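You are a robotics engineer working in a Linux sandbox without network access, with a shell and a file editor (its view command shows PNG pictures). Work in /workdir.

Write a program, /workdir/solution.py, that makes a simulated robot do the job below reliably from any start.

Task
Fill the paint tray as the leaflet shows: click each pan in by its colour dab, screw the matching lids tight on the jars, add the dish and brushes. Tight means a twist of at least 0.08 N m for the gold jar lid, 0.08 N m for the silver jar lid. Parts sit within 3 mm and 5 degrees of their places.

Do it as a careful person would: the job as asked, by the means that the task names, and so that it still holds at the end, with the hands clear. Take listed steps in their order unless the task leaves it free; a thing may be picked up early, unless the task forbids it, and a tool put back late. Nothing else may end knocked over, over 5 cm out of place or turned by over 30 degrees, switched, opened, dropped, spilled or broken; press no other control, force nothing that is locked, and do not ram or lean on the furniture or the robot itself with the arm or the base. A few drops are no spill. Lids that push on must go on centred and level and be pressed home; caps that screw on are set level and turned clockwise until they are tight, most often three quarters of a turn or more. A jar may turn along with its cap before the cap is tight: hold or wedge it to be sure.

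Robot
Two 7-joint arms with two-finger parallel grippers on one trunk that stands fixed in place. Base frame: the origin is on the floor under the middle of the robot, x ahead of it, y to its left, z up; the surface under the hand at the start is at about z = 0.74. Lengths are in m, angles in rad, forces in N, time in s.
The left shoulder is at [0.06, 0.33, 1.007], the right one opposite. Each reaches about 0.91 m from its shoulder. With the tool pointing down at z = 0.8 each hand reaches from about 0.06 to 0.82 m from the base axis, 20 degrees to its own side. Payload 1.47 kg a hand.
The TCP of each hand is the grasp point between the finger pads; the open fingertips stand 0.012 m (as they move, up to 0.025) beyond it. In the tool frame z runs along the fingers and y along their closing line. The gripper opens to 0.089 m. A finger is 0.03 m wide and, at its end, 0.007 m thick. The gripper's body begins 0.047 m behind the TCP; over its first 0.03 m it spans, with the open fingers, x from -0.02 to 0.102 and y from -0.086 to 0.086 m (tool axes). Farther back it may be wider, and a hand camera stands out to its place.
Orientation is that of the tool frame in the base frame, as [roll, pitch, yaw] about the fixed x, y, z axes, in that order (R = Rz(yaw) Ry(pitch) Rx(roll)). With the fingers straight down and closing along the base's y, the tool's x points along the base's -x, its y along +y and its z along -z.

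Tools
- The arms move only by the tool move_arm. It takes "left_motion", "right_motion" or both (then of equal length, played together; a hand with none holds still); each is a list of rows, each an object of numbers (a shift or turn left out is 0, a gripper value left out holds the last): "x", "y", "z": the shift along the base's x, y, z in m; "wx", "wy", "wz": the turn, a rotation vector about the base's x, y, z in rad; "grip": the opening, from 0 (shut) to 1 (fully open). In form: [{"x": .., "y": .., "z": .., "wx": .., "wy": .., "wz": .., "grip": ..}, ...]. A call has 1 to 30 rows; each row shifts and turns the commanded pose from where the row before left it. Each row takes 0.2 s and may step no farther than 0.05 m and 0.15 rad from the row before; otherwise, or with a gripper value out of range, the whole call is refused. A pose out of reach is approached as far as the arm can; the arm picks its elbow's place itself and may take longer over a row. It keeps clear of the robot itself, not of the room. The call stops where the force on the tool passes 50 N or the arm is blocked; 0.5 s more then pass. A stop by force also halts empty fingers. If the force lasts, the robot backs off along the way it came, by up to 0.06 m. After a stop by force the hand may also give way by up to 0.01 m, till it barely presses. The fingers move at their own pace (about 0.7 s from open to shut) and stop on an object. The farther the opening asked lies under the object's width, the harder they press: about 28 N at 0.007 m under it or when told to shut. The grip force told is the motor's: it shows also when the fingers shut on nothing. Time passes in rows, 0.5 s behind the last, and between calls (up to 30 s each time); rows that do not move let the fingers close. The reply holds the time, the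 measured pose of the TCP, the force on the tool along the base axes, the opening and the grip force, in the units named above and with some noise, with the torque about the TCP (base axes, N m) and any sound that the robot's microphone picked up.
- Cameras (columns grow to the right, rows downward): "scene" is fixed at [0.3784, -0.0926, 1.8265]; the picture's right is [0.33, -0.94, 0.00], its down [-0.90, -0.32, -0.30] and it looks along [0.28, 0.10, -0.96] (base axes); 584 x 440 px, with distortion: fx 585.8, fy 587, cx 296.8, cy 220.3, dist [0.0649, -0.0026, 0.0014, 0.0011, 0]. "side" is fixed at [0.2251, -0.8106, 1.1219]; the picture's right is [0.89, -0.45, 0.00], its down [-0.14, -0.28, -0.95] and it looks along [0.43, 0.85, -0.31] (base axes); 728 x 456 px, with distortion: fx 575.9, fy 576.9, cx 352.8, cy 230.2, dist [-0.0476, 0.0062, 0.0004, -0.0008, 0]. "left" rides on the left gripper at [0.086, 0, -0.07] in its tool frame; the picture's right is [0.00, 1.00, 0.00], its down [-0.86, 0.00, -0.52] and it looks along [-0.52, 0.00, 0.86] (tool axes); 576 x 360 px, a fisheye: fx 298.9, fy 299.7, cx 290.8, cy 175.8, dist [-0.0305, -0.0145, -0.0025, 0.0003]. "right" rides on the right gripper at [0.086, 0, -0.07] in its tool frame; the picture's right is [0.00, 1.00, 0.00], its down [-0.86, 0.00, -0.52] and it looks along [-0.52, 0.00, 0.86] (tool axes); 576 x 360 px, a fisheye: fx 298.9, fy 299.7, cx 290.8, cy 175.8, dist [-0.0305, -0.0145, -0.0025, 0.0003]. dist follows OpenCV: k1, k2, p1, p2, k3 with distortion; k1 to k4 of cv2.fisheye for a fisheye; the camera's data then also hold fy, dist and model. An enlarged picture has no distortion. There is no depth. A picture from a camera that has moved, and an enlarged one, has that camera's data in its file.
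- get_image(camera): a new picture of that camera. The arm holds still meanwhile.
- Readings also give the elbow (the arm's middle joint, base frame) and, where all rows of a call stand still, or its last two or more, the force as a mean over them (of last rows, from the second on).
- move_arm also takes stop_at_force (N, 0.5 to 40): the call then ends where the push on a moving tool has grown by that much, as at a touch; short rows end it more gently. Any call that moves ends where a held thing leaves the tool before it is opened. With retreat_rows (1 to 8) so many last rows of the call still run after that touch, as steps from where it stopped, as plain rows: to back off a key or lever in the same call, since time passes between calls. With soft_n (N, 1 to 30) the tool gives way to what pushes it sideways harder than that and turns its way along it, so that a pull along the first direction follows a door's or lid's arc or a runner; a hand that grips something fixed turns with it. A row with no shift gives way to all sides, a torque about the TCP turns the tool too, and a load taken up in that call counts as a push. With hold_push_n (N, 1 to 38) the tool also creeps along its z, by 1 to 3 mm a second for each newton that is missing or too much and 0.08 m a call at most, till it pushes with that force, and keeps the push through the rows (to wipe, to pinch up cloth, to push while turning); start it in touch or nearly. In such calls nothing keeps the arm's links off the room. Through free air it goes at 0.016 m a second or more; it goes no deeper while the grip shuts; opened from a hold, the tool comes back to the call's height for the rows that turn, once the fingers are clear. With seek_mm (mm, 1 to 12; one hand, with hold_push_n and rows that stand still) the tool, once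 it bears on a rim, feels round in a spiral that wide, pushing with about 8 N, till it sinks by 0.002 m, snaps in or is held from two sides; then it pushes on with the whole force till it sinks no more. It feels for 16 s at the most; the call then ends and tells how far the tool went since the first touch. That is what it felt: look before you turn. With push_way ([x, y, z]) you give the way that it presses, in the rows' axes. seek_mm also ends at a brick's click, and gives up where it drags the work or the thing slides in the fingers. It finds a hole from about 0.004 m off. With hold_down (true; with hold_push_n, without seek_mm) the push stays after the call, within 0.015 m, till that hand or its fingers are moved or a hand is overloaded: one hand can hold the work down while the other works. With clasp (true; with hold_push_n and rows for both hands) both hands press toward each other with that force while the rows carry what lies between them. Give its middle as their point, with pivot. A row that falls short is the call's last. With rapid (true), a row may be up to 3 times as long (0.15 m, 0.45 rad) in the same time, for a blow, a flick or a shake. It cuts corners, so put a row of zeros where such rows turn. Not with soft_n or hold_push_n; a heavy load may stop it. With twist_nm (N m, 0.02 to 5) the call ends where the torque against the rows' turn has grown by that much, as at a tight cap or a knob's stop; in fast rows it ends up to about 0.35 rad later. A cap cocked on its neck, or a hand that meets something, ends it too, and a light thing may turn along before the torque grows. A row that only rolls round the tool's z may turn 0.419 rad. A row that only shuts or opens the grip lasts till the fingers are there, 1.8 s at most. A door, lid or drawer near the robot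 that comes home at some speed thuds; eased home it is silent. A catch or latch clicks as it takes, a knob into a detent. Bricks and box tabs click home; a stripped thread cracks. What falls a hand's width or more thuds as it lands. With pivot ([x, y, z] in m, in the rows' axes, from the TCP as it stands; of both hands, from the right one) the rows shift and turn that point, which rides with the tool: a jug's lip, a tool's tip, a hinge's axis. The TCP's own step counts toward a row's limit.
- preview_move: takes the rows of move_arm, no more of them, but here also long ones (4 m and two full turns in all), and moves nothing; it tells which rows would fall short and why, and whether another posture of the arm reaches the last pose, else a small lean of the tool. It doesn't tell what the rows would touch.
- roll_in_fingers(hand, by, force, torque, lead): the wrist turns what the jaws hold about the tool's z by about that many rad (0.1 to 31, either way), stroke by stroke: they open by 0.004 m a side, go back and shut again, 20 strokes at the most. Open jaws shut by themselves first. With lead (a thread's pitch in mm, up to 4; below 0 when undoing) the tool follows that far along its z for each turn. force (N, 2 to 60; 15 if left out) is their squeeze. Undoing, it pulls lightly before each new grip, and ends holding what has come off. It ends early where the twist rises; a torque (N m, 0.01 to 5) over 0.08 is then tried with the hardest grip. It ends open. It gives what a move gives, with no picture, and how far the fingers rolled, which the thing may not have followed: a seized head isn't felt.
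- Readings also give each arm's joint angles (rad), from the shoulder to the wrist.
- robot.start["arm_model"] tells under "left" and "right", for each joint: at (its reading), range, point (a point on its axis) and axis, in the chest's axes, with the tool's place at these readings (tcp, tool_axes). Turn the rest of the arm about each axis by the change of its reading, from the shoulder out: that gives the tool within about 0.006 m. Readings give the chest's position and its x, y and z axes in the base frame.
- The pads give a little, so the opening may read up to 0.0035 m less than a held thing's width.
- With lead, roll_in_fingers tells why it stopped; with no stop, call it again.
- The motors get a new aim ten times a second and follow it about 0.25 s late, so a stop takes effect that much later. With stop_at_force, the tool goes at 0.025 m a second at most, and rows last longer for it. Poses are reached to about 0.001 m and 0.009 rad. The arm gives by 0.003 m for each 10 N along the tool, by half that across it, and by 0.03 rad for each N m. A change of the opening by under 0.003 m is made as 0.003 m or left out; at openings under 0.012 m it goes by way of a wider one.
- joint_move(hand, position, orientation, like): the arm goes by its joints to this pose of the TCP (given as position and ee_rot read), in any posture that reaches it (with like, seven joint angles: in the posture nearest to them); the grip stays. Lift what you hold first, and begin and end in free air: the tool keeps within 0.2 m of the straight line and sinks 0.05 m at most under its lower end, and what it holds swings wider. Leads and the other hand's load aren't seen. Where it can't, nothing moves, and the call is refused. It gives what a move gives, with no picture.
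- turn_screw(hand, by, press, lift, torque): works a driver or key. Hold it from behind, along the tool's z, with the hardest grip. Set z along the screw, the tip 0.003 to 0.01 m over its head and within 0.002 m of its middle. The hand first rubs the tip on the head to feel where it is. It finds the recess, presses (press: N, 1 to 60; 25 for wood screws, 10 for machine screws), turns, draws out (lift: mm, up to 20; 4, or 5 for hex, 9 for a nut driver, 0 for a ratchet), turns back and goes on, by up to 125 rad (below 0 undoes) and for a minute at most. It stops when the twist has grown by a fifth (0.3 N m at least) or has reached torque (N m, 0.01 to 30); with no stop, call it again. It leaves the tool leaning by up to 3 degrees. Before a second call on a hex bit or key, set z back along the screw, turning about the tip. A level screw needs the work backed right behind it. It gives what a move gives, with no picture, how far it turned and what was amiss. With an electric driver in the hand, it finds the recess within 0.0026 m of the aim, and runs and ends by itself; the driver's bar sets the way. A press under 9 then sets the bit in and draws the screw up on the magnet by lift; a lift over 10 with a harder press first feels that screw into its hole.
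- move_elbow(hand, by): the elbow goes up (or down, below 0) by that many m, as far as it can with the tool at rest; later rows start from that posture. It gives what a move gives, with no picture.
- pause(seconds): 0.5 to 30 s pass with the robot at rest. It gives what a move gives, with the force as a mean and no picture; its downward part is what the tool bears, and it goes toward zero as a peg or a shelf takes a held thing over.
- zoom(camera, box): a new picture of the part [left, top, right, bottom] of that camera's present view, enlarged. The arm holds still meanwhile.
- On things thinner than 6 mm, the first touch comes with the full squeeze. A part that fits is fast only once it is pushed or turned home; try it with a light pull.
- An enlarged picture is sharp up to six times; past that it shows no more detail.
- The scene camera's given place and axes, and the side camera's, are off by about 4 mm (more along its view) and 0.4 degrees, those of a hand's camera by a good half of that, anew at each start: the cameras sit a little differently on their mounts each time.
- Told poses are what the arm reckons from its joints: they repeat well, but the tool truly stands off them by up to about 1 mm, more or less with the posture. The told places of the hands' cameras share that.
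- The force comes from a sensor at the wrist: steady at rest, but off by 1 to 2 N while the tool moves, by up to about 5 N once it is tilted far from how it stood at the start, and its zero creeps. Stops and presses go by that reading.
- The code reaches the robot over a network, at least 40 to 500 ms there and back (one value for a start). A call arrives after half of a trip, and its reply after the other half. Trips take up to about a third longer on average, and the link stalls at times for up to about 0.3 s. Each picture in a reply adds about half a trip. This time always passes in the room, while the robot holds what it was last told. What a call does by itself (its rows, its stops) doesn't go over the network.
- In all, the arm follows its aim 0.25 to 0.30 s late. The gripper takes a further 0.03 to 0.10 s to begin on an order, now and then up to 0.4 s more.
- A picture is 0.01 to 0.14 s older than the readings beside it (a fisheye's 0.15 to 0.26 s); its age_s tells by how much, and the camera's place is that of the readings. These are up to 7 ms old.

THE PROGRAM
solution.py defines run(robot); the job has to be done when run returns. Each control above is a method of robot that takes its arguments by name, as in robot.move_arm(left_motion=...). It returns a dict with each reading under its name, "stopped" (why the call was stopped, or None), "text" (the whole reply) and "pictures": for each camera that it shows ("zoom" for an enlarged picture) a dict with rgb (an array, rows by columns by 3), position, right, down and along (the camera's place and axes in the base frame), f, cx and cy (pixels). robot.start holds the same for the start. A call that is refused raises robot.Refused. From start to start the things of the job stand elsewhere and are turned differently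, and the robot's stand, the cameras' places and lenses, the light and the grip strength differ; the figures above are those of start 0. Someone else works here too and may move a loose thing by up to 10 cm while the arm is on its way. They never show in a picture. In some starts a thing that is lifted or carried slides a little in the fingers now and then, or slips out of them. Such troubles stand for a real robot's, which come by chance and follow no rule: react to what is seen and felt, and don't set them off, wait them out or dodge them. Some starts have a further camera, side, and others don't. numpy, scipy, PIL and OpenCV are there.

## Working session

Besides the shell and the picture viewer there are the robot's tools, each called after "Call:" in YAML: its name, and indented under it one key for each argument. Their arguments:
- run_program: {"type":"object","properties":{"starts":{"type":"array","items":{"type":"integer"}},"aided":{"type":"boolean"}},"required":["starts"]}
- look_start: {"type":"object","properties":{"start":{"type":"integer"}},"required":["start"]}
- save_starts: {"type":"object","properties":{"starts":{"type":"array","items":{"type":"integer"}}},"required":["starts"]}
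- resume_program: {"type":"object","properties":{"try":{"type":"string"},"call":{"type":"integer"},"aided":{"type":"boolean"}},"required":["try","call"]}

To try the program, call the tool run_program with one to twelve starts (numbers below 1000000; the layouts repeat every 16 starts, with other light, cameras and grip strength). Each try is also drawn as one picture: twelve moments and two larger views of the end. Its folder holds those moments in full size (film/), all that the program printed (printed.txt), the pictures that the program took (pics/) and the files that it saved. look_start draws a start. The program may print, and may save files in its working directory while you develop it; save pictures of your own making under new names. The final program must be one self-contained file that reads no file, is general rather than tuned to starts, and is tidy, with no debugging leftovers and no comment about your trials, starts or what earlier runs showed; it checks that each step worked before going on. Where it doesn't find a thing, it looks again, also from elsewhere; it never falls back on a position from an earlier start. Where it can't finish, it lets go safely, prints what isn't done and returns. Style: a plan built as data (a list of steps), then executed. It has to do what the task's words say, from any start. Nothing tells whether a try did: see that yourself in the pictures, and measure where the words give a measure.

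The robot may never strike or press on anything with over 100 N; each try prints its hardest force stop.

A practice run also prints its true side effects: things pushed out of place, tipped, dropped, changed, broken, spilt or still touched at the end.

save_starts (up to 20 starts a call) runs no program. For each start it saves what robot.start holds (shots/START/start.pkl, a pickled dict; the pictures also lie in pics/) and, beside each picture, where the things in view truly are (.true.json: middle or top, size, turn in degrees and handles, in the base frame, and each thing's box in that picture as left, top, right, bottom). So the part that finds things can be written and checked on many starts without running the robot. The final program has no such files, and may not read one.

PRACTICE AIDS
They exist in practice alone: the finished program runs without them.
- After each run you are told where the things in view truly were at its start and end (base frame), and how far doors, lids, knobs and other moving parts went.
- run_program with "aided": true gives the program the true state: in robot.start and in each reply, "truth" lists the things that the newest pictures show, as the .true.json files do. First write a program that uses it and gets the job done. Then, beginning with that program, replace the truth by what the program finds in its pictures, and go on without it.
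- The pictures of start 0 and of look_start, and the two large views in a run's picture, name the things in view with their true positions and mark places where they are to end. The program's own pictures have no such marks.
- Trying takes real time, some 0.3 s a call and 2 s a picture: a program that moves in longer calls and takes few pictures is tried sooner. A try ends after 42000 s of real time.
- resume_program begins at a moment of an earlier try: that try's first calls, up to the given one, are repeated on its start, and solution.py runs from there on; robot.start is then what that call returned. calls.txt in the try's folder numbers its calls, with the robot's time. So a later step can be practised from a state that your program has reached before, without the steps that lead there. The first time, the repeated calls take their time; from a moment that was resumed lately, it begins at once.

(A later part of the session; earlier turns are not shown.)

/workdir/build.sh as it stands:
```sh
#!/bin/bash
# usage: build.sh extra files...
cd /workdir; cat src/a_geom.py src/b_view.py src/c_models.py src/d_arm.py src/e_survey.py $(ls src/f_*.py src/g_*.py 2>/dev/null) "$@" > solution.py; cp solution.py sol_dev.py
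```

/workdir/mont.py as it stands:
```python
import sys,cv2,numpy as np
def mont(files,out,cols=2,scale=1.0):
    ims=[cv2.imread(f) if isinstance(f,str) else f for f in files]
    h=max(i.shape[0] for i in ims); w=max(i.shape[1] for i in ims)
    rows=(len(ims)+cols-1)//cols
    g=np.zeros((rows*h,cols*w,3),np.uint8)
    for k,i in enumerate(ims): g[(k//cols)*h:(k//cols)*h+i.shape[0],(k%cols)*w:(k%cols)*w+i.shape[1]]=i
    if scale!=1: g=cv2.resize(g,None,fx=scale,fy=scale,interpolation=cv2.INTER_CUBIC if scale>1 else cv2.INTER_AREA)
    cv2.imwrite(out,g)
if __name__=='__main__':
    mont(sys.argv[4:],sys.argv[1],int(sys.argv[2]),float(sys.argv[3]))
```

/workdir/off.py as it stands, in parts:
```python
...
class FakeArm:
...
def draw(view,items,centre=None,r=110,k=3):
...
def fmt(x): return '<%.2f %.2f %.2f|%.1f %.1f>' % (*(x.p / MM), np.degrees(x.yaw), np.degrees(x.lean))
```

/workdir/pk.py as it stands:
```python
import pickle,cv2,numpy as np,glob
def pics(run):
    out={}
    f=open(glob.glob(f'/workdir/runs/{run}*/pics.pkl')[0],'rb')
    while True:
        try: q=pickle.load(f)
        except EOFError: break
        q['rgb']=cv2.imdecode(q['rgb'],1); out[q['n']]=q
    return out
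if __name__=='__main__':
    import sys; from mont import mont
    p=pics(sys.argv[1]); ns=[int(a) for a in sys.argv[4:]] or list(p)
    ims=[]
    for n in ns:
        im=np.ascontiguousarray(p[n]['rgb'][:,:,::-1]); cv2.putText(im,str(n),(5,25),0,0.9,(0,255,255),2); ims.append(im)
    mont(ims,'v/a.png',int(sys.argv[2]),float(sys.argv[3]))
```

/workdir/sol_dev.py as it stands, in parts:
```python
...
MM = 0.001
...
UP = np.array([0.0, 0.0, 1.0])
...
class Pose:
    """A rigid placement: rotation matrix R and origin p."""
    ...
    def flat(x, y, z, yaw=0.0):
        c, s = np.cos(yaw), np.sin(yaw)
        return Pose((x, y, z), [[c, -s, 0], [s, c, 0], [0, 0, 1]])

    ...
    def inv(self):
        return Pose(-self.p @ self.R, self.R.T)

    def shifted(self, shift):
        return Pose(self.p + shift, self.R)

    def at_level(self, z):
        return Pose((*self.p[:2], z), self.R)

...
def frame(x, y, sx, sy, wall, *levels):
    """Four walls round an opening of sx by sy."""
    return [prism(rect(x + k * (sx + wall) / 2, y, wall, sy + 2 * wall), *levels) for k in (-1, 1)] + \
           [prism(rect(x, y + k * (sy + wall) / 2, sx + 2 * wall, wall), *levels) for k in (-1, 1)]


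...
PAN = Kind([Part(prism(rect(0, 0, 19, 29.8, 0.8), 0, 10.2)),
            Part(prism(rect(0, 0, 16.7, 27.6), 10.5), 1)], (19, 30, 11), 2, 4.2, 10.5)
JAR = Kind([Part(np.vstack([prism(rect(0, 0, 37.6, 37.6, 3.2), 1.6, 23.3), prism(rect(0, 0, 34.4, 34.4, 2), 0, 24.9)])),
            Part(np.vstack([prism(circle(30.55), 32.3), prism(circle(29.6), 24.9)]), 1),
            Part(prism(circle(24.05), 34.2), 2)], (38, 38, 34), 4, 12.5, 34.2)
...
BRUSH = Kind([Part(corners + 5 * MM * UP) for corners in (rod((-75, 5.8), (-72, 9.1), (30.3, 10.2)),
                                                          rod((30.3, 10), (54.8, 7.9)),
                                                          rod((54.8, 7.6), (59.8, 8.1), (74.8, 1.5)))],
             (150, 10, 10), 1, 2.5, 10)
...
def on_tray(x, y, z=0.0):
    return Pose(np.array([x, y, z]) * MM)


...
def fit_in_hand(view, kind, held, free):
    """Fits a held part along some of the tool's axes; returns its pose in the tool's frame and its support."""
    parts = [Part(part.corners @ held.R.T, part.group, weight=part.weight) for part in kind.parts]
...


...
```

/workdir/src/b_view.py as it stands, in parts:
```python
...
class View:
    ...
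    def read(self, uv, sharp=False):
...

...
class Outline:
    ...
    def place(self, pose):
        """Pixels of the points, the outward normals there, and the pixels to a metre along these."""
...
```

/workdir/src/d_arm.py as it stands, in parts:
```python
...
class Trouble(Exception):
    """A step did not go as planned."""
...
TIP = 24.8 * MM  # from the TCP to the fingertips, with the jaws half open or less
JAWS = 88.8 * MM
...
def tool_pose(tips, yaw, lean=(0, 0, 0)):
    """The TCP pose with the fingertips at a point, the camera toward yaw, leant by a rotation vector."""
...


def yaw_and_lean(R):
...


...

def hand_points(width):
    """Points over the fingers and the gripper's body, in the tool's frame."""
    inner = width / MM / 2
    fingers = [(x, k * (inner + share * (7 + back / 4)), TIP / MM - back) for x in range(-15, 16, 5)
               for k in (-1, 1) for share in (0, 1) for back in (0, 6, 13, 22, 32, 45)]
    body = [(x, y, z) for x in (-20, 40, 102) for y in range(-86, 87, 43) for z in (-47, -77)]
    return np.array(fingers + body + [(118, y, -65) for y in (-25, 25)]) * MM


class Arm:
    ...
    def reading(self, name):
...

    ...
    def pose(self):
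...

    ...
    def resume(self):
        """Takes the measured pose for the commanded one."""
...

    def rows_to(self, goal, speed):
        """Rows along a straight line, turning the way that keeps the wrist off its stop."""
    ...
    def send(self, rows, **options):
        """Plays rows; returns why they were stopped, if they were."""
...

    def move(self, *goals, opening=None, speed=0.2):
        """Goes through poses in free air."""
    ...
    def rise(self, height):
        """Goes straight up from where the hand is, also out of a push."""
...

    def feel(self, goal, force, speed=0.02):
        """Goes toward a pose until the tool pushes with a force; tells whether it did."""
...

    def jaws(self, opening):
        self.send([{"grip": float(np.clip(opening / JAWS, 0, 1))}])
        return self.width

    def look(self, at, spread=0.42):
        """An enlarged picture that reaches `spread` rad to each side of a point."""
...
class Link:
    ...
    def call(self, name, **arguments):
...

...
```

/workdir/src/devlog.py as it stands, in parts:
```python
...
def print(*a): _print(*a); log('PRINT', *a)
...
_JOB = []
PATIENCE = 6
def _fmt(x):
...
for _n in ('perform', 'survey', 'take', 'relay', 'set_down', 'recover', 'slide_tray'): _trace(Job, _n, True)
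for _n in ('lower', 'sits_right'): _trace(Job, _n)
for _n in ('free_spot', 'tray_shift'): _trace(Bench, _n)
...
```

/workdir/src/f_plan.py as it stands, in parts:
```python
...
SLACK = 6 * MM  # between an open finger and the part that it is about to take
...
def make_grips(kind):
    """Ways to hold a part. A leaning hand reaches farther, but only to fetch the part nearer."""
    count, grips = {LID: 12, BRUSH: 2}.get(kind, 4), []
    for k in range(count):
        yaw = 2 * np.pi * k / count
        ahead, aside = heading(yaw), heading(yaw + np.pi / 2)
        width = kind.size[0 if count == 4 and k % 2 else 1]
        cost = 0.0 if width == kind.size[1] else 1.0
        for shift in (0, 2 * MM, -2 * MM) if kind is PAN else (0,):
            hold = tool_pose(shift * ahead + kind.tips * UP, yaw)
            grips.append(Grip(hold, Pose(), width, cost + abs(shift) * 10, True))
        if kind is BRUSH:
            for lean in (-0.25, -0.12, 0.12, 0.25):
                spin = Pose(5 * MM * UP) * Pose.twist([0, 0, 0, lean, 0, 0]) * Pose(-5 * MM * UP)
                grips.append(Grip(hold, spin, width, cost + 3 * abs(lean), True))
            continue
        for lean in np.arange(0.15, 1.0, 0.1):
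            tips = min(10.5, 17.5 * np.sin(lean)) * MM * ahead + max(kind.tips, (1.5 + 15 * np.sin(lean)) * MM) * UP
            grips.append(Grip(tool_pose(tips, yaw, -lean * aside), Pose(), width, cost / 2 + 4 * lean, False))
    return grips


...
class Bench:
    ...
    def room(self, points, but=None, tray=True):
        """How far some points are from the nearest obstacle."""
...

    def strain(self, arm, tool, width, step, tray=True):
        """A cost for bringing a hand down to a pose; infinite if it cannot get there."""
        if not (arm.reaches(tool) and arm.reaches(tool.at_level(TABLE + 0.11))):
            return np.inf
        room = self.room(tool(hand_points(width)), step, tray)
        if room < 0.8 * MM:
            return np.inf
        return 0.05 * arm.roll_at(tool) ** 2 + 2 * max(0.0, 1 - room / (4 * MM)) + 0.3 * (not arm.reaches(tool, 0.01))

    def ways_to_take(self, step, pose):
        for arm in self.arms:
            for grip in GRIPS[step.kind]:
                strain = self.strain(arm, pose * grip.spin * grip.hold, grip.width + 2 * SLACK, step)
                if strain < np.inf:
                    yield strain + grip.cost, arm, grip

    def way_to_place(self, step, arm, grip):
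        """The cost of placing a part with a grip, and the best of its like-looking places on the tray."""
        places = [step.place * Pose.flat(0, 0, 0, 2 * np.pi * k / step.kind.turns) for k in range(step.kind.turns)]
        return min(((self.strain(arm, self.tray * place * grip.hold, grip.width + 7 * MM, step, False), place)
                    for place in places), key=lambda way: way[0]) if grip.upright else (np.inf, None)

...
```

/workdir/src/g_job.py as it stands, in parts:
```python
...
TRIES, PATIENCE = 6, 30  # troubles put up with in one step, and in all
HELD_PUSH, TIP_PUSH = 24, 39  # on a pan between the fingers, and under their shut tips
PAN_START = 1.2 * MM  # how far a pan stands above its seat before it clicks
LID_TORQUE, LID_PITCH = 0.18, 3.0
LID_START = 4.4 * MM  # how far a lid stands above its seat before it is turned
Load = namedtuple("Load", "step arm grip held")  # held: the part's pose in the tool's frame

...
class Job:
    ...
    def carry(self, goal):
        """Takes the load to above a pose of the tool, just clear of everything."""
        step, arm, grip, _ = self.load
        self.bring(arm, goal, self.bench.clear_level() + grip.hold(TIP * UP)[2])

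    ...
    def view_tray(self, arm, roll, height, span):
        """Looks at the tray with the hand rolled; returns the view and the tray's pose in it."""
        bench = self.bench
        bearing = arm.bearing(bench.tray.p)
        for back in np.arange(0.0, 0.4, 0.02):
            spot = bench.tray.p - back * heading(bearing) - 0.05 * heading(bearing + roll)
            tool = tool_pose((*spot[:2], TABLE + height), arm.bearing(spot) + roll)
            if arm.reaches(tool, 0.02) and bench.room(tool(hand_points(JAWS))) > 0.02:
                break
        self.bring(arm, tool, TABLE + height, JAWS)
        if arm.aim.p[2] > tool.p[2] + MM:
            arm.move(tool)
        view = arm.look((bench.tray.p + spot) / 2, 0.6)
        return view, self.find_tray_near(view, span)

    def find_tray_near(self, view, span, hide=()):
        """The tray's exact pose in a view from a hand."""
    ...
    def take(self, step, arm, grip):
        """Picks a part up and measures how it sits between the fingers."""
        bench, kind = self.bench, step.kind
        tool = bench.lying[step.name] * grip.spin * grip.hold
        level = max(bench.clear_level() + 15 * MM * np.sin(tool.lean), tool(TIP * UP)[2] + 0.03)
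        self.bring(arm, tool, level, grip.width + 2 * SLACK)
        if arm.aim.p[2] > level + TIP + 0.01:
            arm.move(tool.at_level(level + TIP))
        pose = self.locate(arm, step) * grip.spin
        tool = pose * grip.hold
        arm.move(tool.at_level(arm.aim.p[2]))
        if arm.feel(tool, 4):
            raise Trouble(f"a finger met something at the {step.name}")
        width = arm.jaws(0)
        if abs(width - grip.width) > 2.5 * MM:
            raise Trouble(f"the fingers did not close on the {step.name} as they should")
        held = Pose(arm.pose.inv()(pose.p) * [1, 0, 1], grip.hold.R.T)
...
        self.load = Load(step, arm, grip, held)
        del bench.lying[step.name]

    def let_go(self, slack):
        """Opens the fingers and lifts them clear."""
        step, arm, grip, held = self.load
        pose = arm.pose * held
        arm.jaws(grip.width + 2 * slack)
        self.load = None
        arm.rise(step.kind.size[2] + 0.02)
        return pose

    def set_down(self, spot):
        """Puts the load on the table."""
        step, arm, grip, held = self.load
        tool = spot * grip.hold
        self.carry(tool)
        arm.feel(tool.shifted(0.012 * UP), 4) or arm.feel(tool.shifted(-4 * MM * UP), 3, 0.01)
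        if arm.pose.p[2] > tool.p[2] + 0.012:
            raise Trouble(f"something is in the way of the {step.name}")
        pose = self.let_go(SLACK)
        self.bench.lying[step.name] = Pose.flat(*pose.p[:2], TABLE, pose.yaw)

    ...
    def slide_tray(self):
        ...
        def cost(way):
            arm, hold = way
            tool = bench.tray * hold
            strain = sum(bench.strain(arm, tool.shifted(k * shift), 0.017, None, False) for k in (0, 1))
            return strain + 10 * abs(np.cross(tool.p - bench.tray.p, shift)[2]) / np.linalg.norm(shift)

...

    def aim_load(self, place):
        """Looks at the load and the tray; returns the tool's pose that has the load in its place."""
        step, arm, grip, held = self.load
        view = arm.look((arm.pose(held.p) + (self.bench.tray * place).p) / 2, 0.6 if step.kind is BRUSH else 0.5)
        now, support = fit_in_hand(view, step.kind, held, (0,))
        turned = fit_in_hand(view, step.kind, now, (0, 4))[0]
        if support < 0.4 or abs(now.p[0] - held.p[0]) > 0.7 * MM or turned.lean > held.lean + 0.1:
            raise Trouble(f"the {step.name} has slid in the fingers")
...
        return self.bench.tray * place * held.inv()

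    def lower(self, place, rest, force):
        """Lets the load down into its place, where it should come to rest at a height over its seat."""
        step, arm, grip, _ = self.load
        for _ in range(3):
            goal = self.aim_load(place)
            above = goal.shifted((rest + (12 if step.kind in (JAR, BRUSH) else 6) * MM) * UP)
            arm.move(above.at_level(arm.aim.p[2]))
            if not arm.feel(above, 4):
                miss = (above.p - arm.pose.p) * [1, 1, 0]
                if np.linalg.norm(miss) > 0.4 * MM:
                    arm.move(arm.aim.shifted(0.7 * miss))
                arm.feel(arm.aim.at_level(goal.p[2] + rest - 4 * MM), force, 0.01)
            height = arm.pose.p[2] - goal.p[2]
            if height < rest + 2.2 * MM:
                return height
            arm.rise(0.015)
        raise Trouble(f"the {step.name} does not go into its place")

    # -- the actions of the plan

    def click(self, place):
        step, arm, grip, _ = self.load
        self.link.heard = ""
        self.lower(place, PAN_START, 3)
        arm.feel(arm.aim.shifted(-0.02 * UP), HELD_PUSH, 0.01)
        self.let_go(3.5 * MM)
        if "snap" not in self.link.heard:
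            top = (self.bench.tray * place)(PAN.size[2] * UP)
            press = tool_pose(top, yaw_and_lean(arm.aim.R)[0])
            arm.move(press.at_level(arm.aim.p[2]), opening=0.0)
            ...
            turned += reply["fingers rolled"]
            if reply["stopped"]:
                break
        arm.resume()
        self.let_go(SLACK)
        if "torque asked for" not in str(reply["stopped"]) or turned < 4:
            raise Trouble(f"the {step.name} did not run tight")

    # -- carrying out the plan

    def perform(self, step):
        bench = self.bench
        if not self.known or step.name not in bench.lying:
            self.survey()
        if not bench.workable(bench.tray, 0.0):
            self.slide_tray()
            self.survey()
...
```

View /workdir/v/a.png

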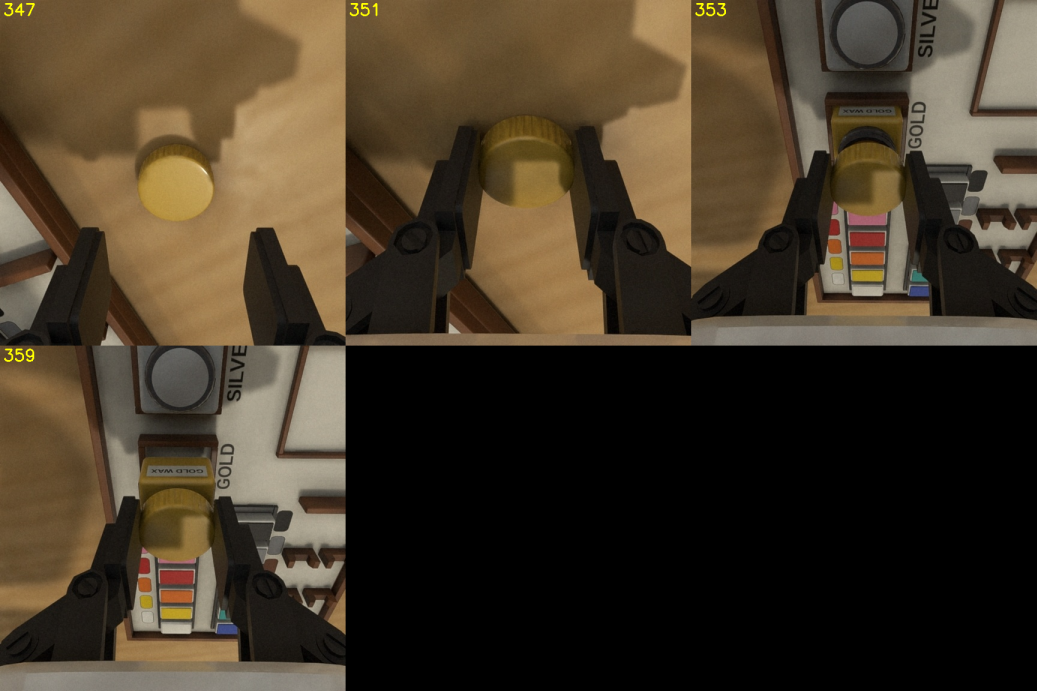

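```bash
cd /workdir && cat src/exp3.py | cut -c1-220; grep -vE "^(left|right|chest|clock)" runs/014_start0/log.txt | grep -A22 -E "^jar" | cut -c1-230 | tail -42
```

```text
def run(robot):
    link = Link(robot); L, R = Arm(link, 'left'), Arm(link, 'right')
    L.move(tool_pose([0.22, 0.52, 1.05], -0.5)); R.move(tool_pose([0.22, -0.52, 1.05], 0.5))
    out = {'scene': overview(link, 'scene', 8)}
    for A, s in ((L, 1), (R, -1)):
        A.move(tool_pose([0.42, 0.27 * s, 1.12], np.pi * 0.6 * -s)) if False else A.move(tool_pose([0.6, 0.27 * s, 1.12], 0.0))
        out[A.side] = overview(link, A.side, 3); out[A.side]['pose'] = (A.pose.p, A.pose.R)
        A.move(tool_pose([0.22, 0.52 * s, 1.05], -0.5 * s))
    for o in out.values(): o['rgb'] = np.clip(o['rgb'], 0, 255).round().astype(np.uint8)
    pickle.dump(out, open('over.pkl', 'wb'))
  c55 pic right
  c56 98.2 move r n=2 {'hold_push_n': 4, 'twist_nm': 0.12} [0.5753, 0.0676, 0.8187] [-3.136, -0.009, 1.857] F [0.2, -0.1, 0.4] Tz -0.01 w 0.0 16.4 j7 -1.211 el 1.1791
turn [-0.02  1.18 -6.12]
  c57 99.3 move r n=2 {'hold_push_n': 4, 'twist_nm': 0.12} [0.5764, 0.0667, 0.8149] [-3.136, -0.007, 1.454] F [0.2, -0.5, 0.0] Tz -0.01 w 0.0 16.4 j7 -0.84 el 1.178
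turn [ 0.36  0.28 -9.91]
  c58 100.4 move r n=2 {'hold_push_n': 4, 'twist_nm': 0.12} [0.5769, 0.0677, 0.8143] [3.14, -0.009, 1.051] F [0.9, -0.6, 4.4] Tz 0.01 w 0.0 21.8 j7 -0.463 el 1.1771
turn [ -0.06   1.54 -10.52]
  c59 101.5 move r n=2 {'hold_push_n': 4, 'twist_nm': 0.12} [0.5767, 0.0664, 0.8143] [3.14, -0.004, 0.649] F [0.1, -1.4, 5.4] Tz 0.02 w 0.0 22.6 j7 -0.089 el 1.1761
turn [ -0.91   0.45 -10.5 ]
  c60 102.7 move r n=2 {'hold_push_n': 4, 'twist_nm': 0.12} [0.576, 0.0671, 0.8143] [3.141, -0.005, 0.248] F [-0.1, -2.5, 4.9] Tz 0.03 w 0.0 16.6 j7 0.283 el 1.175
turn [ -2.44   1.77 -10.51]
  c61 103.8 move r n=2 {'hold_push_n': 4, 'twist_nm': 0.12} [0.5755, 0.0672, 0.8142] [3.14, 0.0, -0.15] F [-0.5, -1.9, 4.1] Tz 0.01 w 0.0 22.4 j7 0.651 el 1.172
turn [ -3.47   2.63 -10.59]
  c62 104.9 move r n=2 {'hold_push_n': 4, 'twist_nm': 0.12} [0.5749, 0.0667, 0.8142] [3.141, -0.002, -0.548] F [-0.9, -1.6, 4.1] Tz 0.01 w 0.0 21.5 j7 1.021 el 1.1708
turn [ -3.76   3.09 -10.6 ]
  c63 106.1 move r n=2 {'hold_push_n': 4, 'twist_nm': 0.12} [0.5752, 0.0672, 0.8142] [-3.138, -0.002, -0.948] F [-0.3, -0.9, 3.4] Tz 0.01 w 0.0 16.2 j7 1.393 el 1.1679
turn [ -2.99   4.74 -10.6 ]
  c64 pic right
--
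jar [118.55004481  48.21315828   0.        ] 0.603448275862069
  c77 125.9 move r n=2  [0.6374, 0.0484, 0.8226] [3.141, -0.002, 2.258] F [-0.1, 0.0, 0.2] Tz 0.0 w 0.036 28.1 j7 -1.641 el 1.1331
over [ 0.91  0.34 13.12]
  c78 128.1 move r n=9 {'stop_at_force': 3} [0.637, 0.0489, 0.8139] [3.141, -0.002, 2.258] F [-0.1, 0.1, 0.5] Tz 0.0 w 0.036 27.9 j7 -1.639 el 1.1311 stop 8 (right hand): FORCE
touch [0.39 0.72 4.42]
  c79 pic right
  c80 148.4 roll r n=0 {'by': 6.0, 'force': 25, 'torque': 0.15, 'lead': 2.5} [0.6357, 0.049, 0.8109] [-3.136, -0.003, -0.6] F [-0.1, -0.1, 0.3] Tz -0.01 w 0.054 0.0 j7 1.077 el 1.131 fingers rolled: 6.004 strokes: 3
roll [-1.61  1.03  1.42]
fingers rolled: 6.004
strokes: 3
{'stopped': None, 'clock': 148.4, 'fingers rolled': 6.004, 'strokes': 3, 'pictures': {}}
  c81 pic right
  c82 175.5 roll r n=0 {'by': 6.0, 'force': 25, 'torque': 0.15, 'lead': 2.5} [0.6351, 0.0485, 0.8096] [-3.137, -0.003, -0.089] F [0.0, -0.1, 0.1] Tz -0.01 w 0.054 0.0 j7 0.632 el 1.1341 fingers rolled: 3.211 strokes: 4 stopped: th
roll [-2.15  0.16  0.12]
fingers rolled: 3.211
strokes: 4
stopped: the twist at the wrist rose to the torque asked for
{'stopped': 'the twist at the wrist rose to the torque asked for', 'clock': 175.5, 'fingers rolled': 3.211, 'strokes': 4, 'pictures': {}}
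  c83 pic right
  c84 177.2 move r n=1  [0.6351, 0.0485, 0.8096] [-3.137, -0.003, -0.089] F [-0.1, -0.1, 0.1] Tz -0.01 w 0.05 0.1 j7 0.632 el 1.1341
  c85 178.5 move r n=2  [0.6352, 0.048, 0.8394] [-3.137, -0.003, -0.089] F [-0.3, -0.3, -0.1] Tz -0.01 w 0.05 0.1 j7 0.634 el 1.143
  c86 pic right
  c87 183.0 move r n=18  [0.6181, -0.3927, 0.795] [3.14, -0.003, 1.171] F [-0.1, -0.2, 0.0] Tz -0.01 w 0.06 0.1 j7 -1.288 el 1.235
```

```bash
cd /workdir && cat > t4.py <<'E'
from off import *
P=pics('019_start0'); ims=[]
for n,p in ((335,(638.1,-126.1,740)),(347,(591.6,-100.3,740))):
    a=FakeArm(P[n]); g=Pose(np.array(p)*MM); print(n,[ (fmt(r[0]),round(r[1],2)) for r in (fit(a.view,LID.parts,g,f,(2,1,.6),step=.7*MM) for f in ((0,1),(0,1,2)))])
    ims.append(draw(a.view,[(LID.parts,g,(0,0,255))],g.p,80,3))
tray=Pose.flat(.594,.0651,.756,np.radians(-14.1))
for n,x,z in ((339,0.7,28.7),(351,0.2,26.8),(353,0.2,26.8),(359,0.2,26.8)):
    a=FakeArm(P[n]); held=Pose([x*MM,0,z*MM],FLIP)
    r=[fit_in_hand(a.view,LID,held,f) for f in ((0,),(0,2))]
    print(n,[(fmt(p),round(s,2)) for p,s in r])
    it=[(LID.parts,a.pose*r[0][0],(0,0,255))]
    if n==353: it.append((JAR.parts,tray*on_tray(*SOCKETS['gold']),(0,255,0)))
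    if n==359:
        for dz in (0,):
            j,s=fit(a.view,JAR.parts,a.pose*held*Pose([0,0,-0.031]),(0,1,2),(3,2,1),hide=[(a.pose*held)(LID.corners)]); print(fmt((a.pose*held).inv()*j),s); it.append((JAR.parts,j,(0,255,0)))
    ims.append(draw(a.view,it,a.pose(held.p),100,2.4))
mont(ims,'v/a.png',3,0.9)
E
python t4.py
```

```text
335 [('<638.15 -126.03 740.00|0.0 0.0>', 0.88), ('<637.83 -126.22 739.46|0.0 0.0>', 0.86)]
347 [('<591.67 -100.24 740.00|0.0 0.0>', 0.69), ('<590.75 -99.45 738.17|0.0 0.0>', 0.82)]
339 [('<0.37 0.00 28.70|0.0 0.0>', 0.58), ('<1.29 -0.00 27.84|0.0 0.0>', 0.66)]
351 [('<0.28 0.00 26.80|0.0 0.0>', 0.51), ('<-2.25 0.00 29.37|0.0 0.0>', 0.59)]
353 [('<0.16 -0.00 26.80|-0.0 0.0>', 0.59), ('<-0.43 -0.00 27.36|-0.0 0.0>', 0.54)]
359 [('<-0.73 0.00 26.80|-0.0 0.0>', 0.39), ('<0.31 0.00 25.49|-0.0 0.0>', 0.4)]
<0.52 -0.74 -28.34|0.0 0.0> 0.9130434782608695
```

View /workdir/v/a.png

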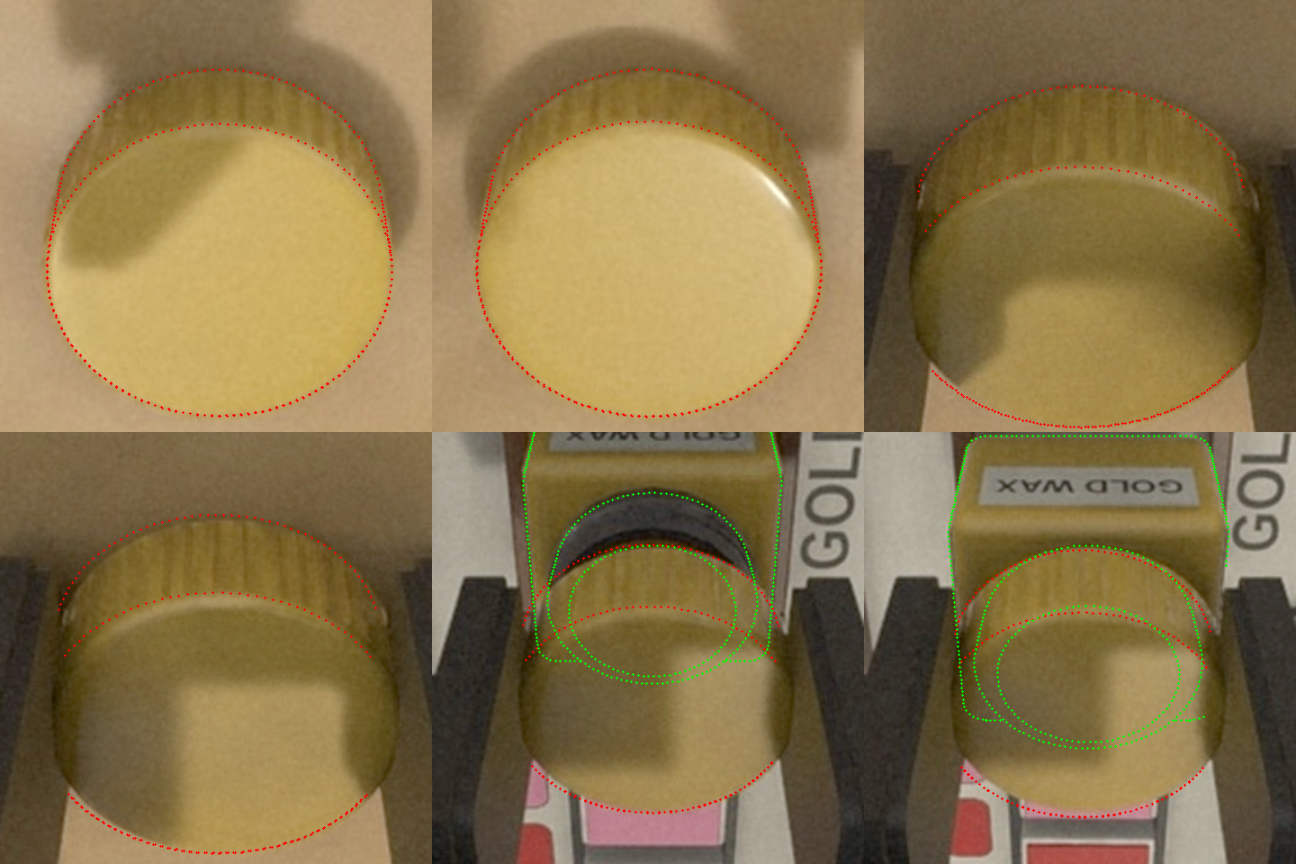

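```bash
cd /workdir && grep -vE "pic (scene|left|right)|find_tray_near" runs/019_start19/log.txt | grep -A7 -m1 "SLIDE" | cut -c1-170;  grep -vE "pic scene|find_tray_near" runs/019_start19/log.txt | awk '/TAKE white/{f=1} /TAKE orange/{f=0} f' | grep -vE "SURVEY|find_tray|n=1 |n=2 |n=3 " | cut -c1-135 | sed 's/j7.*el [0-9.]*//' | head -100
```

```text
SLIDE_TRAY
tray_shift -> [-0.02 -0.01  0.  ] 
  c31 80.4 move r n=28  [0.2209, -0.5189, 1.0739] [0.503 0.002] F [0.1, 0.1, -0.2] w 0.0887 0.1 j7 -0.4 el 1.13
  c32 86.3 move l n=22  [0.4773, -0.159, 0.8254] [-1.367  0.006] F [-0.2, 0.1, -0.1] w 0.0164 0.1 j7 -0.9 el 1.14
  c33 87.5 move l n=2  [0.4783, -0.1594, 0.8259] [-1.368  0.006] F [-0.2, -0.2, 0.2] w 0.0164 0.1 j7 -0.9 el 1.14
  c35 89.3 move l n=2  [0.478, -0.157, 0.826] [-1.366  0.006] F [-0.3, 0.0, 0.1] w 0.0164 0.0 j7 -0.9 el 1.14
  c36 92.3 move l n=11 stop_=4 [0.478, -0.1573, 0.7838] [-1.363  0.002] F [-0.8, 0.6, 2.0] w 0.0164 0.1 j7 -1.0 el 1.12
  c37 93.4 move l n=1  [0.4771, -0.1577, 0.7831] [-1.367  0.003] F [-1.4, -1.6, 0.6] w 0.0056 27.7 j7 -1.0 el 1.12
TAKE white pan left grip<0.0 0.0 29.0|0.0 0.0>
  c51 120.1 move r n=16  [0.2211, -0.5206, 1.0748] [0.501 0.002] F [-0.1, 0.0, -0.1] w 0.0887 0.0 
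  c52 124.6 move l n=17  [0.5418, 0.2434, 0.8061] [0.464 0.002] F [0.0, -0.2, 0.3] w 0.0418 0.0 
  c53 pic left
   fit locate <554.5 253.6 740.0|23.9 0.0> moved  0.14
PRINT white pan: the white pan is not where it was
RECOVER
PERFORM white pan
  c56 131.9 move l n=18  [0.2192, 0.5196, 1.0757] [-0.495  0.004] F [-0.1, -0.2, 0.1] w 0.0539 0.2 
  c64 142.9 move r n=16  [0.5769, -0.1681, 0.9049] [0.305 0.004] F [-0.2, 0.3, 0.3] w 0.0887 0.1 
  c65 pic right
TAKE white pan left grip<0.0 0.0 29.0|0.0 0.0>
  c66 147.7 move r n=16  [0.2216, -0.52, 1.0741] [0.499 0.   ] F [-0.2, 0.1, -0.3] w 0.0887 0.1 
  c67 151.9 move l n=16  [0.535, 0.3274, 0.8066] [0.48  0.005] F [-0.3, -0.1, 0.2] w 0.0418 0.0 
  c68 pic left
   fit locate <533.0 327.3 740.0|28.7 0.0> moved  0.79
  c70 156.2 move l n=10 stop_=4 [0.5333, 0.3273, 0.7702] [0.502 0.005] F [-0.2, -0.3, 0.1] w 0.0418 0.1 
  c72 pic left
fit_in_hand -> (<-0.1 -0.0 30.3|0.0 0.0> 0.5083) 
  c73 161.6 move l n=15  [0.4835, -0.1336, 0.811] [0.223 0.   ] F [-0.2, -0.1, -0.1] w 0.0301 27.7 
  c74 pic left
fit_in_hand -> (<-0.1 -0.0 30.3|0.0 0.0> 0.5556) 
fit_in_hand -> (<0.4 -0.0 30.3|0.0 3.7> 0.9309) 
  c76 165.3 move l n=5 stop_=4 [0.4819, -0.1323, 0.7935] [0.225 0.   ] F [-0.2, 0.1, 0.4] w 0.0301 28.2 
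  c77 167.2 move l n=6 stop_=3 [0.4821, -0.1327, 0.7873] [0.225 0.003] F [-0.5, 0.0, 0.5] w 0.0301 27.9  stop 6 (left han
lower <-121.9 48.0 0.0|0.0 0.0> -> 0.0010 
  c78 169.7 move l n=11 stop_=24 [0.4822, -0.1326, 0.7873] [0.22  0.003] F [-0.9, 0.3, 0.8] w 0.0301 27.7  stop 9 (left h
  c82 175.4 move l n=6 stop_=4 [0.4827, -0.1315, 0.7971] [0.22  0.006] F [-0.3, -0.2, 0.1] w 0.0 22.3 
  c83 179.0 move l n=16 stop_=39 [0.4828, -0.132, 0.7915] [0.218 0.003] F [-0.6, 0.7, 1.6] w 0.0 22.9  heard: snap stop 1
  c86 pic left
   fit sits_right <482.0 -132.2 756.0|10.2 0.0> moved <0.0 0.0 0.0|-2.4 0.0> 0.55
sits_right -> True 
PERFORM yellow pan
TAKE yellow pan right grip<0.0 0.0 29.0|0.0 0.0>
  c87 187.8 move l n=22  [0.2199, 0.52, 1.0743] [-0.498  0.004] F [-0.3, -0.1, 0.1] w 0.0456 0.0 
  c88 193.4 move r n=22  [0.4211, 0.204, 0.8062] [0.408 0.004] F [0.1, -0.2, -0.2] w 0.0425 0.3 
  c89 pic right
   fit locate <420.9 203.1 740.0|23.9 0.0> moved  0.85
  c91 197.7 move r n=10 stop_=4 [0.4216, 0.2031, 0.7696] [0.419 0.003] F [0.0, 0.0, -0.1] w 0.0425 0.1 
  c93 pic right
fit_in_hand -> (<0.1 0.0 29.8|0.0 0.0> 0.7500) 
  c94 202.3 move r n=12  [0.5079, -0.1263, 0.8101] [0.213 0.001] F [-0.1, 0.1, -0.2] w 0.0301 27.6 
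  c95 pic right
fit_in_hand -> (<0.1 0.0 29.8|0.0 0.0> 0.7380) 
fit_in_hand -> (<-2.0 -0.0 29.8|0.0 7.6> 0.5052) 
PRINT yellow pan: the yellow pan has slid in the fingers
RECOVER
free_spot yellow pan -> <510.0 -20.0 740.0|34.6 0.0> 
SET_DOWN <510.0 -20.0 740.0|34.6 0.0>
  c97 205.8 move r n=5  [0.5094, -0.0197, 0.81] [0.606 0.004] F [-0.3, 0.1, -0.2] w 0.0301 28.1 
  c98 208.1 move r n=8 stop_=4 [0.5102, -0.0205, 0.7812] [0.604 0.004] F [-0.1, 0.1, -0.1] w 0.0301 27.9 
  c99 210.6 move r n=9 stop_=3 [0.5102, -0.0202, 0.7697] [0.604 0.004] F [0.1, 0.1, 0.0] w 0.0301 27.8  stop 9 (right ha
PERFORM yellow pan
  c102 217.9 move r n=20  [0.2198, -0.5199, 1.0743] [0.503 0.006] F [0.0, 0.0, -0.1] w 0.0418 0.0 
  c110 229.2 move r n=16  [0.5762, -0.1684, 0.9052] [0.302 0.004] F [-0.2, -0.1, 0.0] w 0.0887 0.0 
  c111 pic right
TAKE yellow pan right grip<0.0 0.0 29.0|0.0 0.0>
  c112 232.6 move r n=7  [0.5094, -0.0212, 0.8062] [0.611 0.005] F [0.4, 0.1, -0.1] w 0.0418 0.0 
  c113 pic right
   fit locate <509.9 -21.0 740.0|34.8 0.0> moved  0.86
  c115 237.0 move r n=10 stop_=4 [0.5097, -0.0216, 0.7692] [0.611 0.006] F [0.1, 0.0, 0.0] w 0.0418 0.1 
  c117 pic right
fit_in_hand -> (<1.8 -0.0 29.6|-0.0 0.0> 0.7542) 
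  c118 240.9 move r n=6  [0.5084, -0.1294, 0.8107] [0.22  0.003] F [-0.1, -0.1, -0.1] w 0.0301 28.4 
  c119 pic right
fit_in_hand -> (<1.8 -0.0 29.6|-0.0 0.0> 0.7366) 
fit_in_hand -> (<1.5 -0.0 29.6|-0.0 1.9> 0.7366) 
  c121 244.6 move r n=5 stop_=4 [0.5074, -0.1281, 0.7925] [0.222 0.002] F [0.1, 0.0, 0.0] w 0.0301 27.6 
  c122 245.9 move r n=6 stop_=3 [0.5077, -0.1279, 0.7922] [0.222 0.002] F [-0.1, 0.1, 0.1] w 0.0301 27.7  stop 3 (right 
  c124 pic right
fit_in_hand -> (<1.8 -0.0 29.6|-0.0 0.0> 0.7405) 
fit_in_hand -> (<1.6 -0.0 29.6|-0.0 1.7> 0.7459) 
  c126 250.4 move r n=4 stop_=4 [0.5076, -0.1277, 0.7928] [0.222 0.002] F [-0.1, -0.2, -0.1] w 0.0301 28.0 
  c127 251.7 move r n=6 stop_=3 [0.5077, -0.1275, 0.7923] [0.222 0.002] F [-0.1, -0.2, 0.2] w 0.0301 27.6  stop 3 (right
  c129 pic right
fit_in_hand -> (<1.8 -0.0 29.6|-0.0 0.0> 0.7459) 
fit_in_hand -> (<1.6 -0.0 29.6|-0.0 1.6> 0.7514) 
  c131 256.2 move r n=4 stop_=4 [0.5075, -0.1271, 0.7926] [0.214 0.008] F [0.0, -0.1, -0.1] w 0.0301 28.2 
  c133 258.5 move r n=5 stop_=3 [0.5066, -0.1276, 0.7924] [0.214 0.008] F [0.1, -0.2, 0.3] w 0.0301 27.6  stop 2 (right 
PRINT yellow pan: the yellow pan does not go into its place
RECOVER
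free_spot yellow pan -> <510.0 -20.0 740.0|34.6 0.0> 
SET_DOWN <510.0 -20.0 740.0|34.6 0.0>
  c136 263.0 move r n=5  [0.5099, -0.019, 0.8097] [0.607 0.007] F [-0.1, 0.0, -0.1] w 0.0301 27.9 
  c137 265.3 move r n=8 stop_=4 [0.5103, -0.0191, 0.7807] [0.606 0.002] F [-0.2, -0.1, -0.1] w 0.0301 27.8 
  c138 267.8 move r n=9 stop_=3 [0.5109, -0.0197, 0.7696] [0.606 0.002] F [0.0, -0.2, 0.5] w 0.0301 27.8  stop 9 (right 
PERFORM yellow pan
  c141 275.2 move r n=20  [0.2201, -0.5192, 1.0747] [0.501 0.004] F [0.0, -0.1, -0.1] w 0.0418 0.0 
  c149 287.5 move r n=16  [0.5761, -0.1703, 0.9058] [0.305 0.003] F [0.1, -0.2, -0.2] w 0.0887 0.1 
  c150 pic right
TAKE yellow pan right grip<0.0 0.0 29.0|0.0 0.0>
  c151 290.9 move r n=7  [0.512, -0.0184, 0.8063] [0.61  0.005] F [0.0, -0.2, -0.2] w 0.0425 0.1 
  c152 pic right
   fit locate <512.1 -19.6 740.0|34.5 0.0> moved  0.85
  c154 296.1 move r n=10 stop_=4 [0.5127, -0.0187, 0.7693] [0.599 0.005] F [0.2, 0.0, -0.1] w 0.0425 0.1 
  c156 pic right
fit_in_hand -> (<0.1 0.0 29.2|-0.0 0.0> 0.7542) 
  c157 299.6 move r n=6  [0.5094, -0.1269, 0.8098] [0.22  0.004] F [0.0, -0.1, -0.3] w 0.0301 28.0 
  c158 pic right
fit_in_hand -> (<0.1 0.0 29.2|-0.0 0.0> 0.7581) 
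```

```bash
cd /workdir && python - <<'E'
p='src/g_job.py'; s=open(p).read()
a=s.index("    def aim_load(self, place):"); b=s.index("    # -- carrying out the plan")
s=s[:a]+'''    def aim_load(self, place):
        """Looks at the load and the tray; returns the tool's pose that has the load in its place."""
        step, arm, grip, held, support = self.load
        view = arm.look((arm.pose(held.p) + (self.bench.tray * place).p) / 2, 0.6 if step.kind is BRUSH else 0.5)
        now, still = fit_in_hand(view, step.kind, held, (0,))
        if still < min(0.45, support - 0.15) or abs(now.p[0] - held.p[0]) > 0.7 * MM:
            raise Trouble(f"the {step.name} has slid in the fingers")
        self.bench.tray = self.find_tray_near(view, 6 * MM, [(view.tool * held)(step.kind.corners)])
        return self.bench.tray * place * held.inv()

    def touch_down(self, goal, hover, force):
        """Lets the load sink toward a pose until it touches; returns how far above the pose that is."""
        arm = self.load.arm
        above = goal.shifted(hover * UP)
        arm.move(above.at_level(arm.aim.p[2]))
        if not arm.feel(above, 4):
            miss = (above.p - arm.pose.p) * [1, 1, 0]
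            arm.feel(arm.aim.shifted(0.7 * miss - 3 * MM * UP), force)
            arm.feel(arm.aim.at_level(goal.p[2] - 6 * MM), force, 0.01)
        return arm.pose.p[2] - goal.p[2]

    def lower(self, place, within, force):
        """Lets the load down into its place, where it should come to rest within a height of its seat."""
        step, arm = self.load[:2]
        for shift in (0.0, 0.8 * MM, -0.8 * MM):
            goal = self.aim_load(place) * Pose((shift, 0, 0))
            if self.touch_down(goal, (15 if step.kind in (JAR, BRUSH) else 10) * MM, force) < within:
                return
            arm.rise(0.015)
        raise Trouble(f"the {step.name} does not go into its place")

    # -- the actions of the plan

    def click(self, place):
        step, arm = self.load[:2]
        self.link.heard = ""
        self.lower(place, 2.1 * MM, 5)
        self.let_go(3.5 * MM)
        tips = tool_pose((self.bench.tray * place)(PAN.size[2] * UP), yaw_and_lean(arm.aim.R)[0])
        if "snap" not in self.link.heard:
            arm.move(tips.at_level(arm.aim.p[2]), opening=0.0)
            if arm.feel(tips.shifted(5 * MM * UP), 4) or arm.feel(tips.shifted(-6 * MM * UP), 3, 0.01):
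                arm.press(CLICK_FORCES, lambda: "snap" in self.link.heard)
            arm.move(tips.shifted(0.025 * UP))
            arm.jaws(0.045)
        if "snap" not in self.link.heard:
            raise Trouble(f"the {step.name} did not click")

    def seat(self, place):
        self.lower(place, 1.8 * MM, 6)
        self.let_go(4 * MM)

    def screw(self, place):
        step, arm = self.load[:2]
        goal = self.aim_load(place)
        self.touch_down(goal, 15 * MM, 3)
        arm.feel(arm.aim.at_level(goal.p[2] - 3 * MM), 4, 0.005)
        turned = 0.0
        while turned < 20:
            reply = self.link.call("roll_in_fingers", hand=arm.side, by=12.0, force=25, torque=LID_TORQUE, lead=LID_PITCH)
            turned += reply["fingers rolled"]
            if reply["stopped"]:
                break
        arm.resume()
        self.let_go(SLACK)
        if "torque asked for" not in str(reply["stopped"]) or turned < 4:
            raise Trouble(f"the {step.name} did not run tight")

'''+s[b:]
s=s.replace("HELD_PUSH, TIP_PUSH = 24, 39  # on a pan between the fingers, and under their shut tips\nPAN_START = 1.2 * MM  # how far a pan stands above its seat before it clicks\n","CLICK_FORCES = (22, 31, 38, 43, 47)\n")
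s=s.replace("LID_START = 4.4 * MM  # how far a lid stands above its seat before it is turned\n","")
s=s.replace('Load = namedtuple("Load", "step arm grip held")','Load = namedtuple("Load", "step arm grip held support")')
s=s.replace('''        held = fit_in_hand(arm.look(pose.p), kind, held, (0,))[0]
        self.load = Load(step, arm, grip, held)
''','''        self.load = Load(step, arm, grip, *fit_in_hand(arm.look(pose.p), kind, held, (0,)))
''')
s=s.replace("step, arm, grip, _ = self.load","step, arm, grip = self.load[:3]").replace("step, arm, grip, held = self.load","step, arm, grip, held, _ = self.load")
s=s.replace('''        if arm.pose.p[2] > tool.p[2] + 0.012:
            raise Trouble(f"something is in the way of the {step.name}")
''','')
s=s.replace("bench.strain(arm, tool.shifted(k * shift), 0.017, None, False)","bench.strain(arm, tool.shifted(k * shift), 0.007, None, False)")
open(p,'w').write(s)

p='src/d_arm.py'; s=open(p).read()
s=s.replace('''    def jaws(self, opening):''','''    def press(self, forces, done):
        """From a touch, presses straight down with each of some forces in turn until done() holds.
        The arm is springy and would also push outward, so its aim leans toward the shoulder."""
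        start, depth = self.aim, 9 * MM
        outward = (start.p - self.shoulder) * [1, 1, 0]
        way, aside = -UP - 0.3 * outward / (outward @ outward), np.zeros(3)
        for force in (*forces, None):
            stopped = self.send(self.rows_to(start.shifted(depth * way + aside), 0.03) + [{"x": 0.0}] * 2)
            felt = np.array(self.reading("ft_force"))
            if stopped:
                return self.resume()
            if done() or force is None:
                break
            aside += felt * [1, 1, 0] / 4000
            depth = min(depth * force / max(felt[2], 1.0), depth + 15 * MM)
        self.send(self.rows_to(start, 0.05))

    def jaws(self, opening):''')
s=s.replace('''def hand_points(width):
    """Points over the fingers and the gripper's body, in the tool's frame."""
    inner = width / MM / 2
    fingers = [(x, k * (inner + share * (7 + back / 4)), TIP / MM - back) for x in range(-15, 16, 5)
               for k in (-1, 1) for share in (0, 1) for back in (0, 6, 13, 22, 32, 45)]
''','''def hand_points(width, slack):
    """Points over the gripper's body and its fingers, from a width to a slack beyond, in the tool's frame."""
    inner = width / MM / 2
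    fingers = [(x, k * (inner + share * (slack / MM + 7 + back / 4)), TIP / MM - back) for x in range(-15, 16, 5)
               for k in (-1, 1) for share in (0, 0.5, 1) for back in (0, 6, 13, 22, 32, 45)]
''')
open(p,'w').write(s)

p='src/f_plan.py'; s=open(p).read()
s=s.replace("for shift in (0, 2 * MM, -2 * MM) if kind is PAN","for shift in (0, 3 * MM, -3 * MM) if kind is PAN")
s=s.replace('''    def strain(self, arm, tool, width, step, tray=True):
        """A cost for bringing a hand down to a pose; infinite if it cannot get there."""''','''    def strain(self, arm, tool, width, step, on_table=True):
        """A cost for bringing a hand down to a pose; infinite if it cannot get there."""''')
s=s.replace("room = self.room(tool(hand_points(width)), step, tray)","room = self.room(tool(hand_points(width, SLACK if on_table else 4 * MM)), step, on_table)")
s=s.replace("grip.width + 2 * SLACK, step)","grip.width, step)").replace("grip.width + 7 * MM, step, False)","grip.width, step, False)")
open(p,'w').write(s)
p='src/g_job.py'; s=open(p).read()
s=s.replace("hand_points(JAWS)","hand_points(JAWS, 0)")
open(p,'w').write(s)
p='src/devlog.py'; s=open(p).read()
s=s.replace("for _n in ('lower', 'sits_right')","for _n in ('touch_down', 'sits_right')").replace("PATIENCE = 6","PATIENCE = 4")
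open(p,'w').write(s)
E
grep -n "hand_points\|strain(" src/[fg]*.py | cut -c1-170; ./build.sh src/devlog.py && python -c "import solution" ; rm -f log.txt
```

```text
src/f_plan.py:107:    def strain(self, arm, tool, width, step, on_table=True):
src/f_plan.py:111:        room = self.room(tool(hand_points(width, SLACK if on_table else 4 * MM)), step, on_table)
src/f_plan.py:119:                strain = self.strain(arm, pose * grip.spin * grip.hold, grip.width, step)
src/f_plan.py:126:        return min(((self.strain(arm, self.tray * place * grip.hold, grip.width, step, False), place)
src/f_plan.py:151:                    if (self.strain(arm, pose * grip.hold, grip.width, step) < 0.3
src/g_job.py:88:            if arm.reaches(tool, 0.02) and bench.room(tool(hand_points(JAWS, 0))) > 0.02:
src/g_job.py:222:            strain = sum(bench.strain(arm, tool.shifted(k * shift), 0.007, None, False) for k in (0, 1))
```

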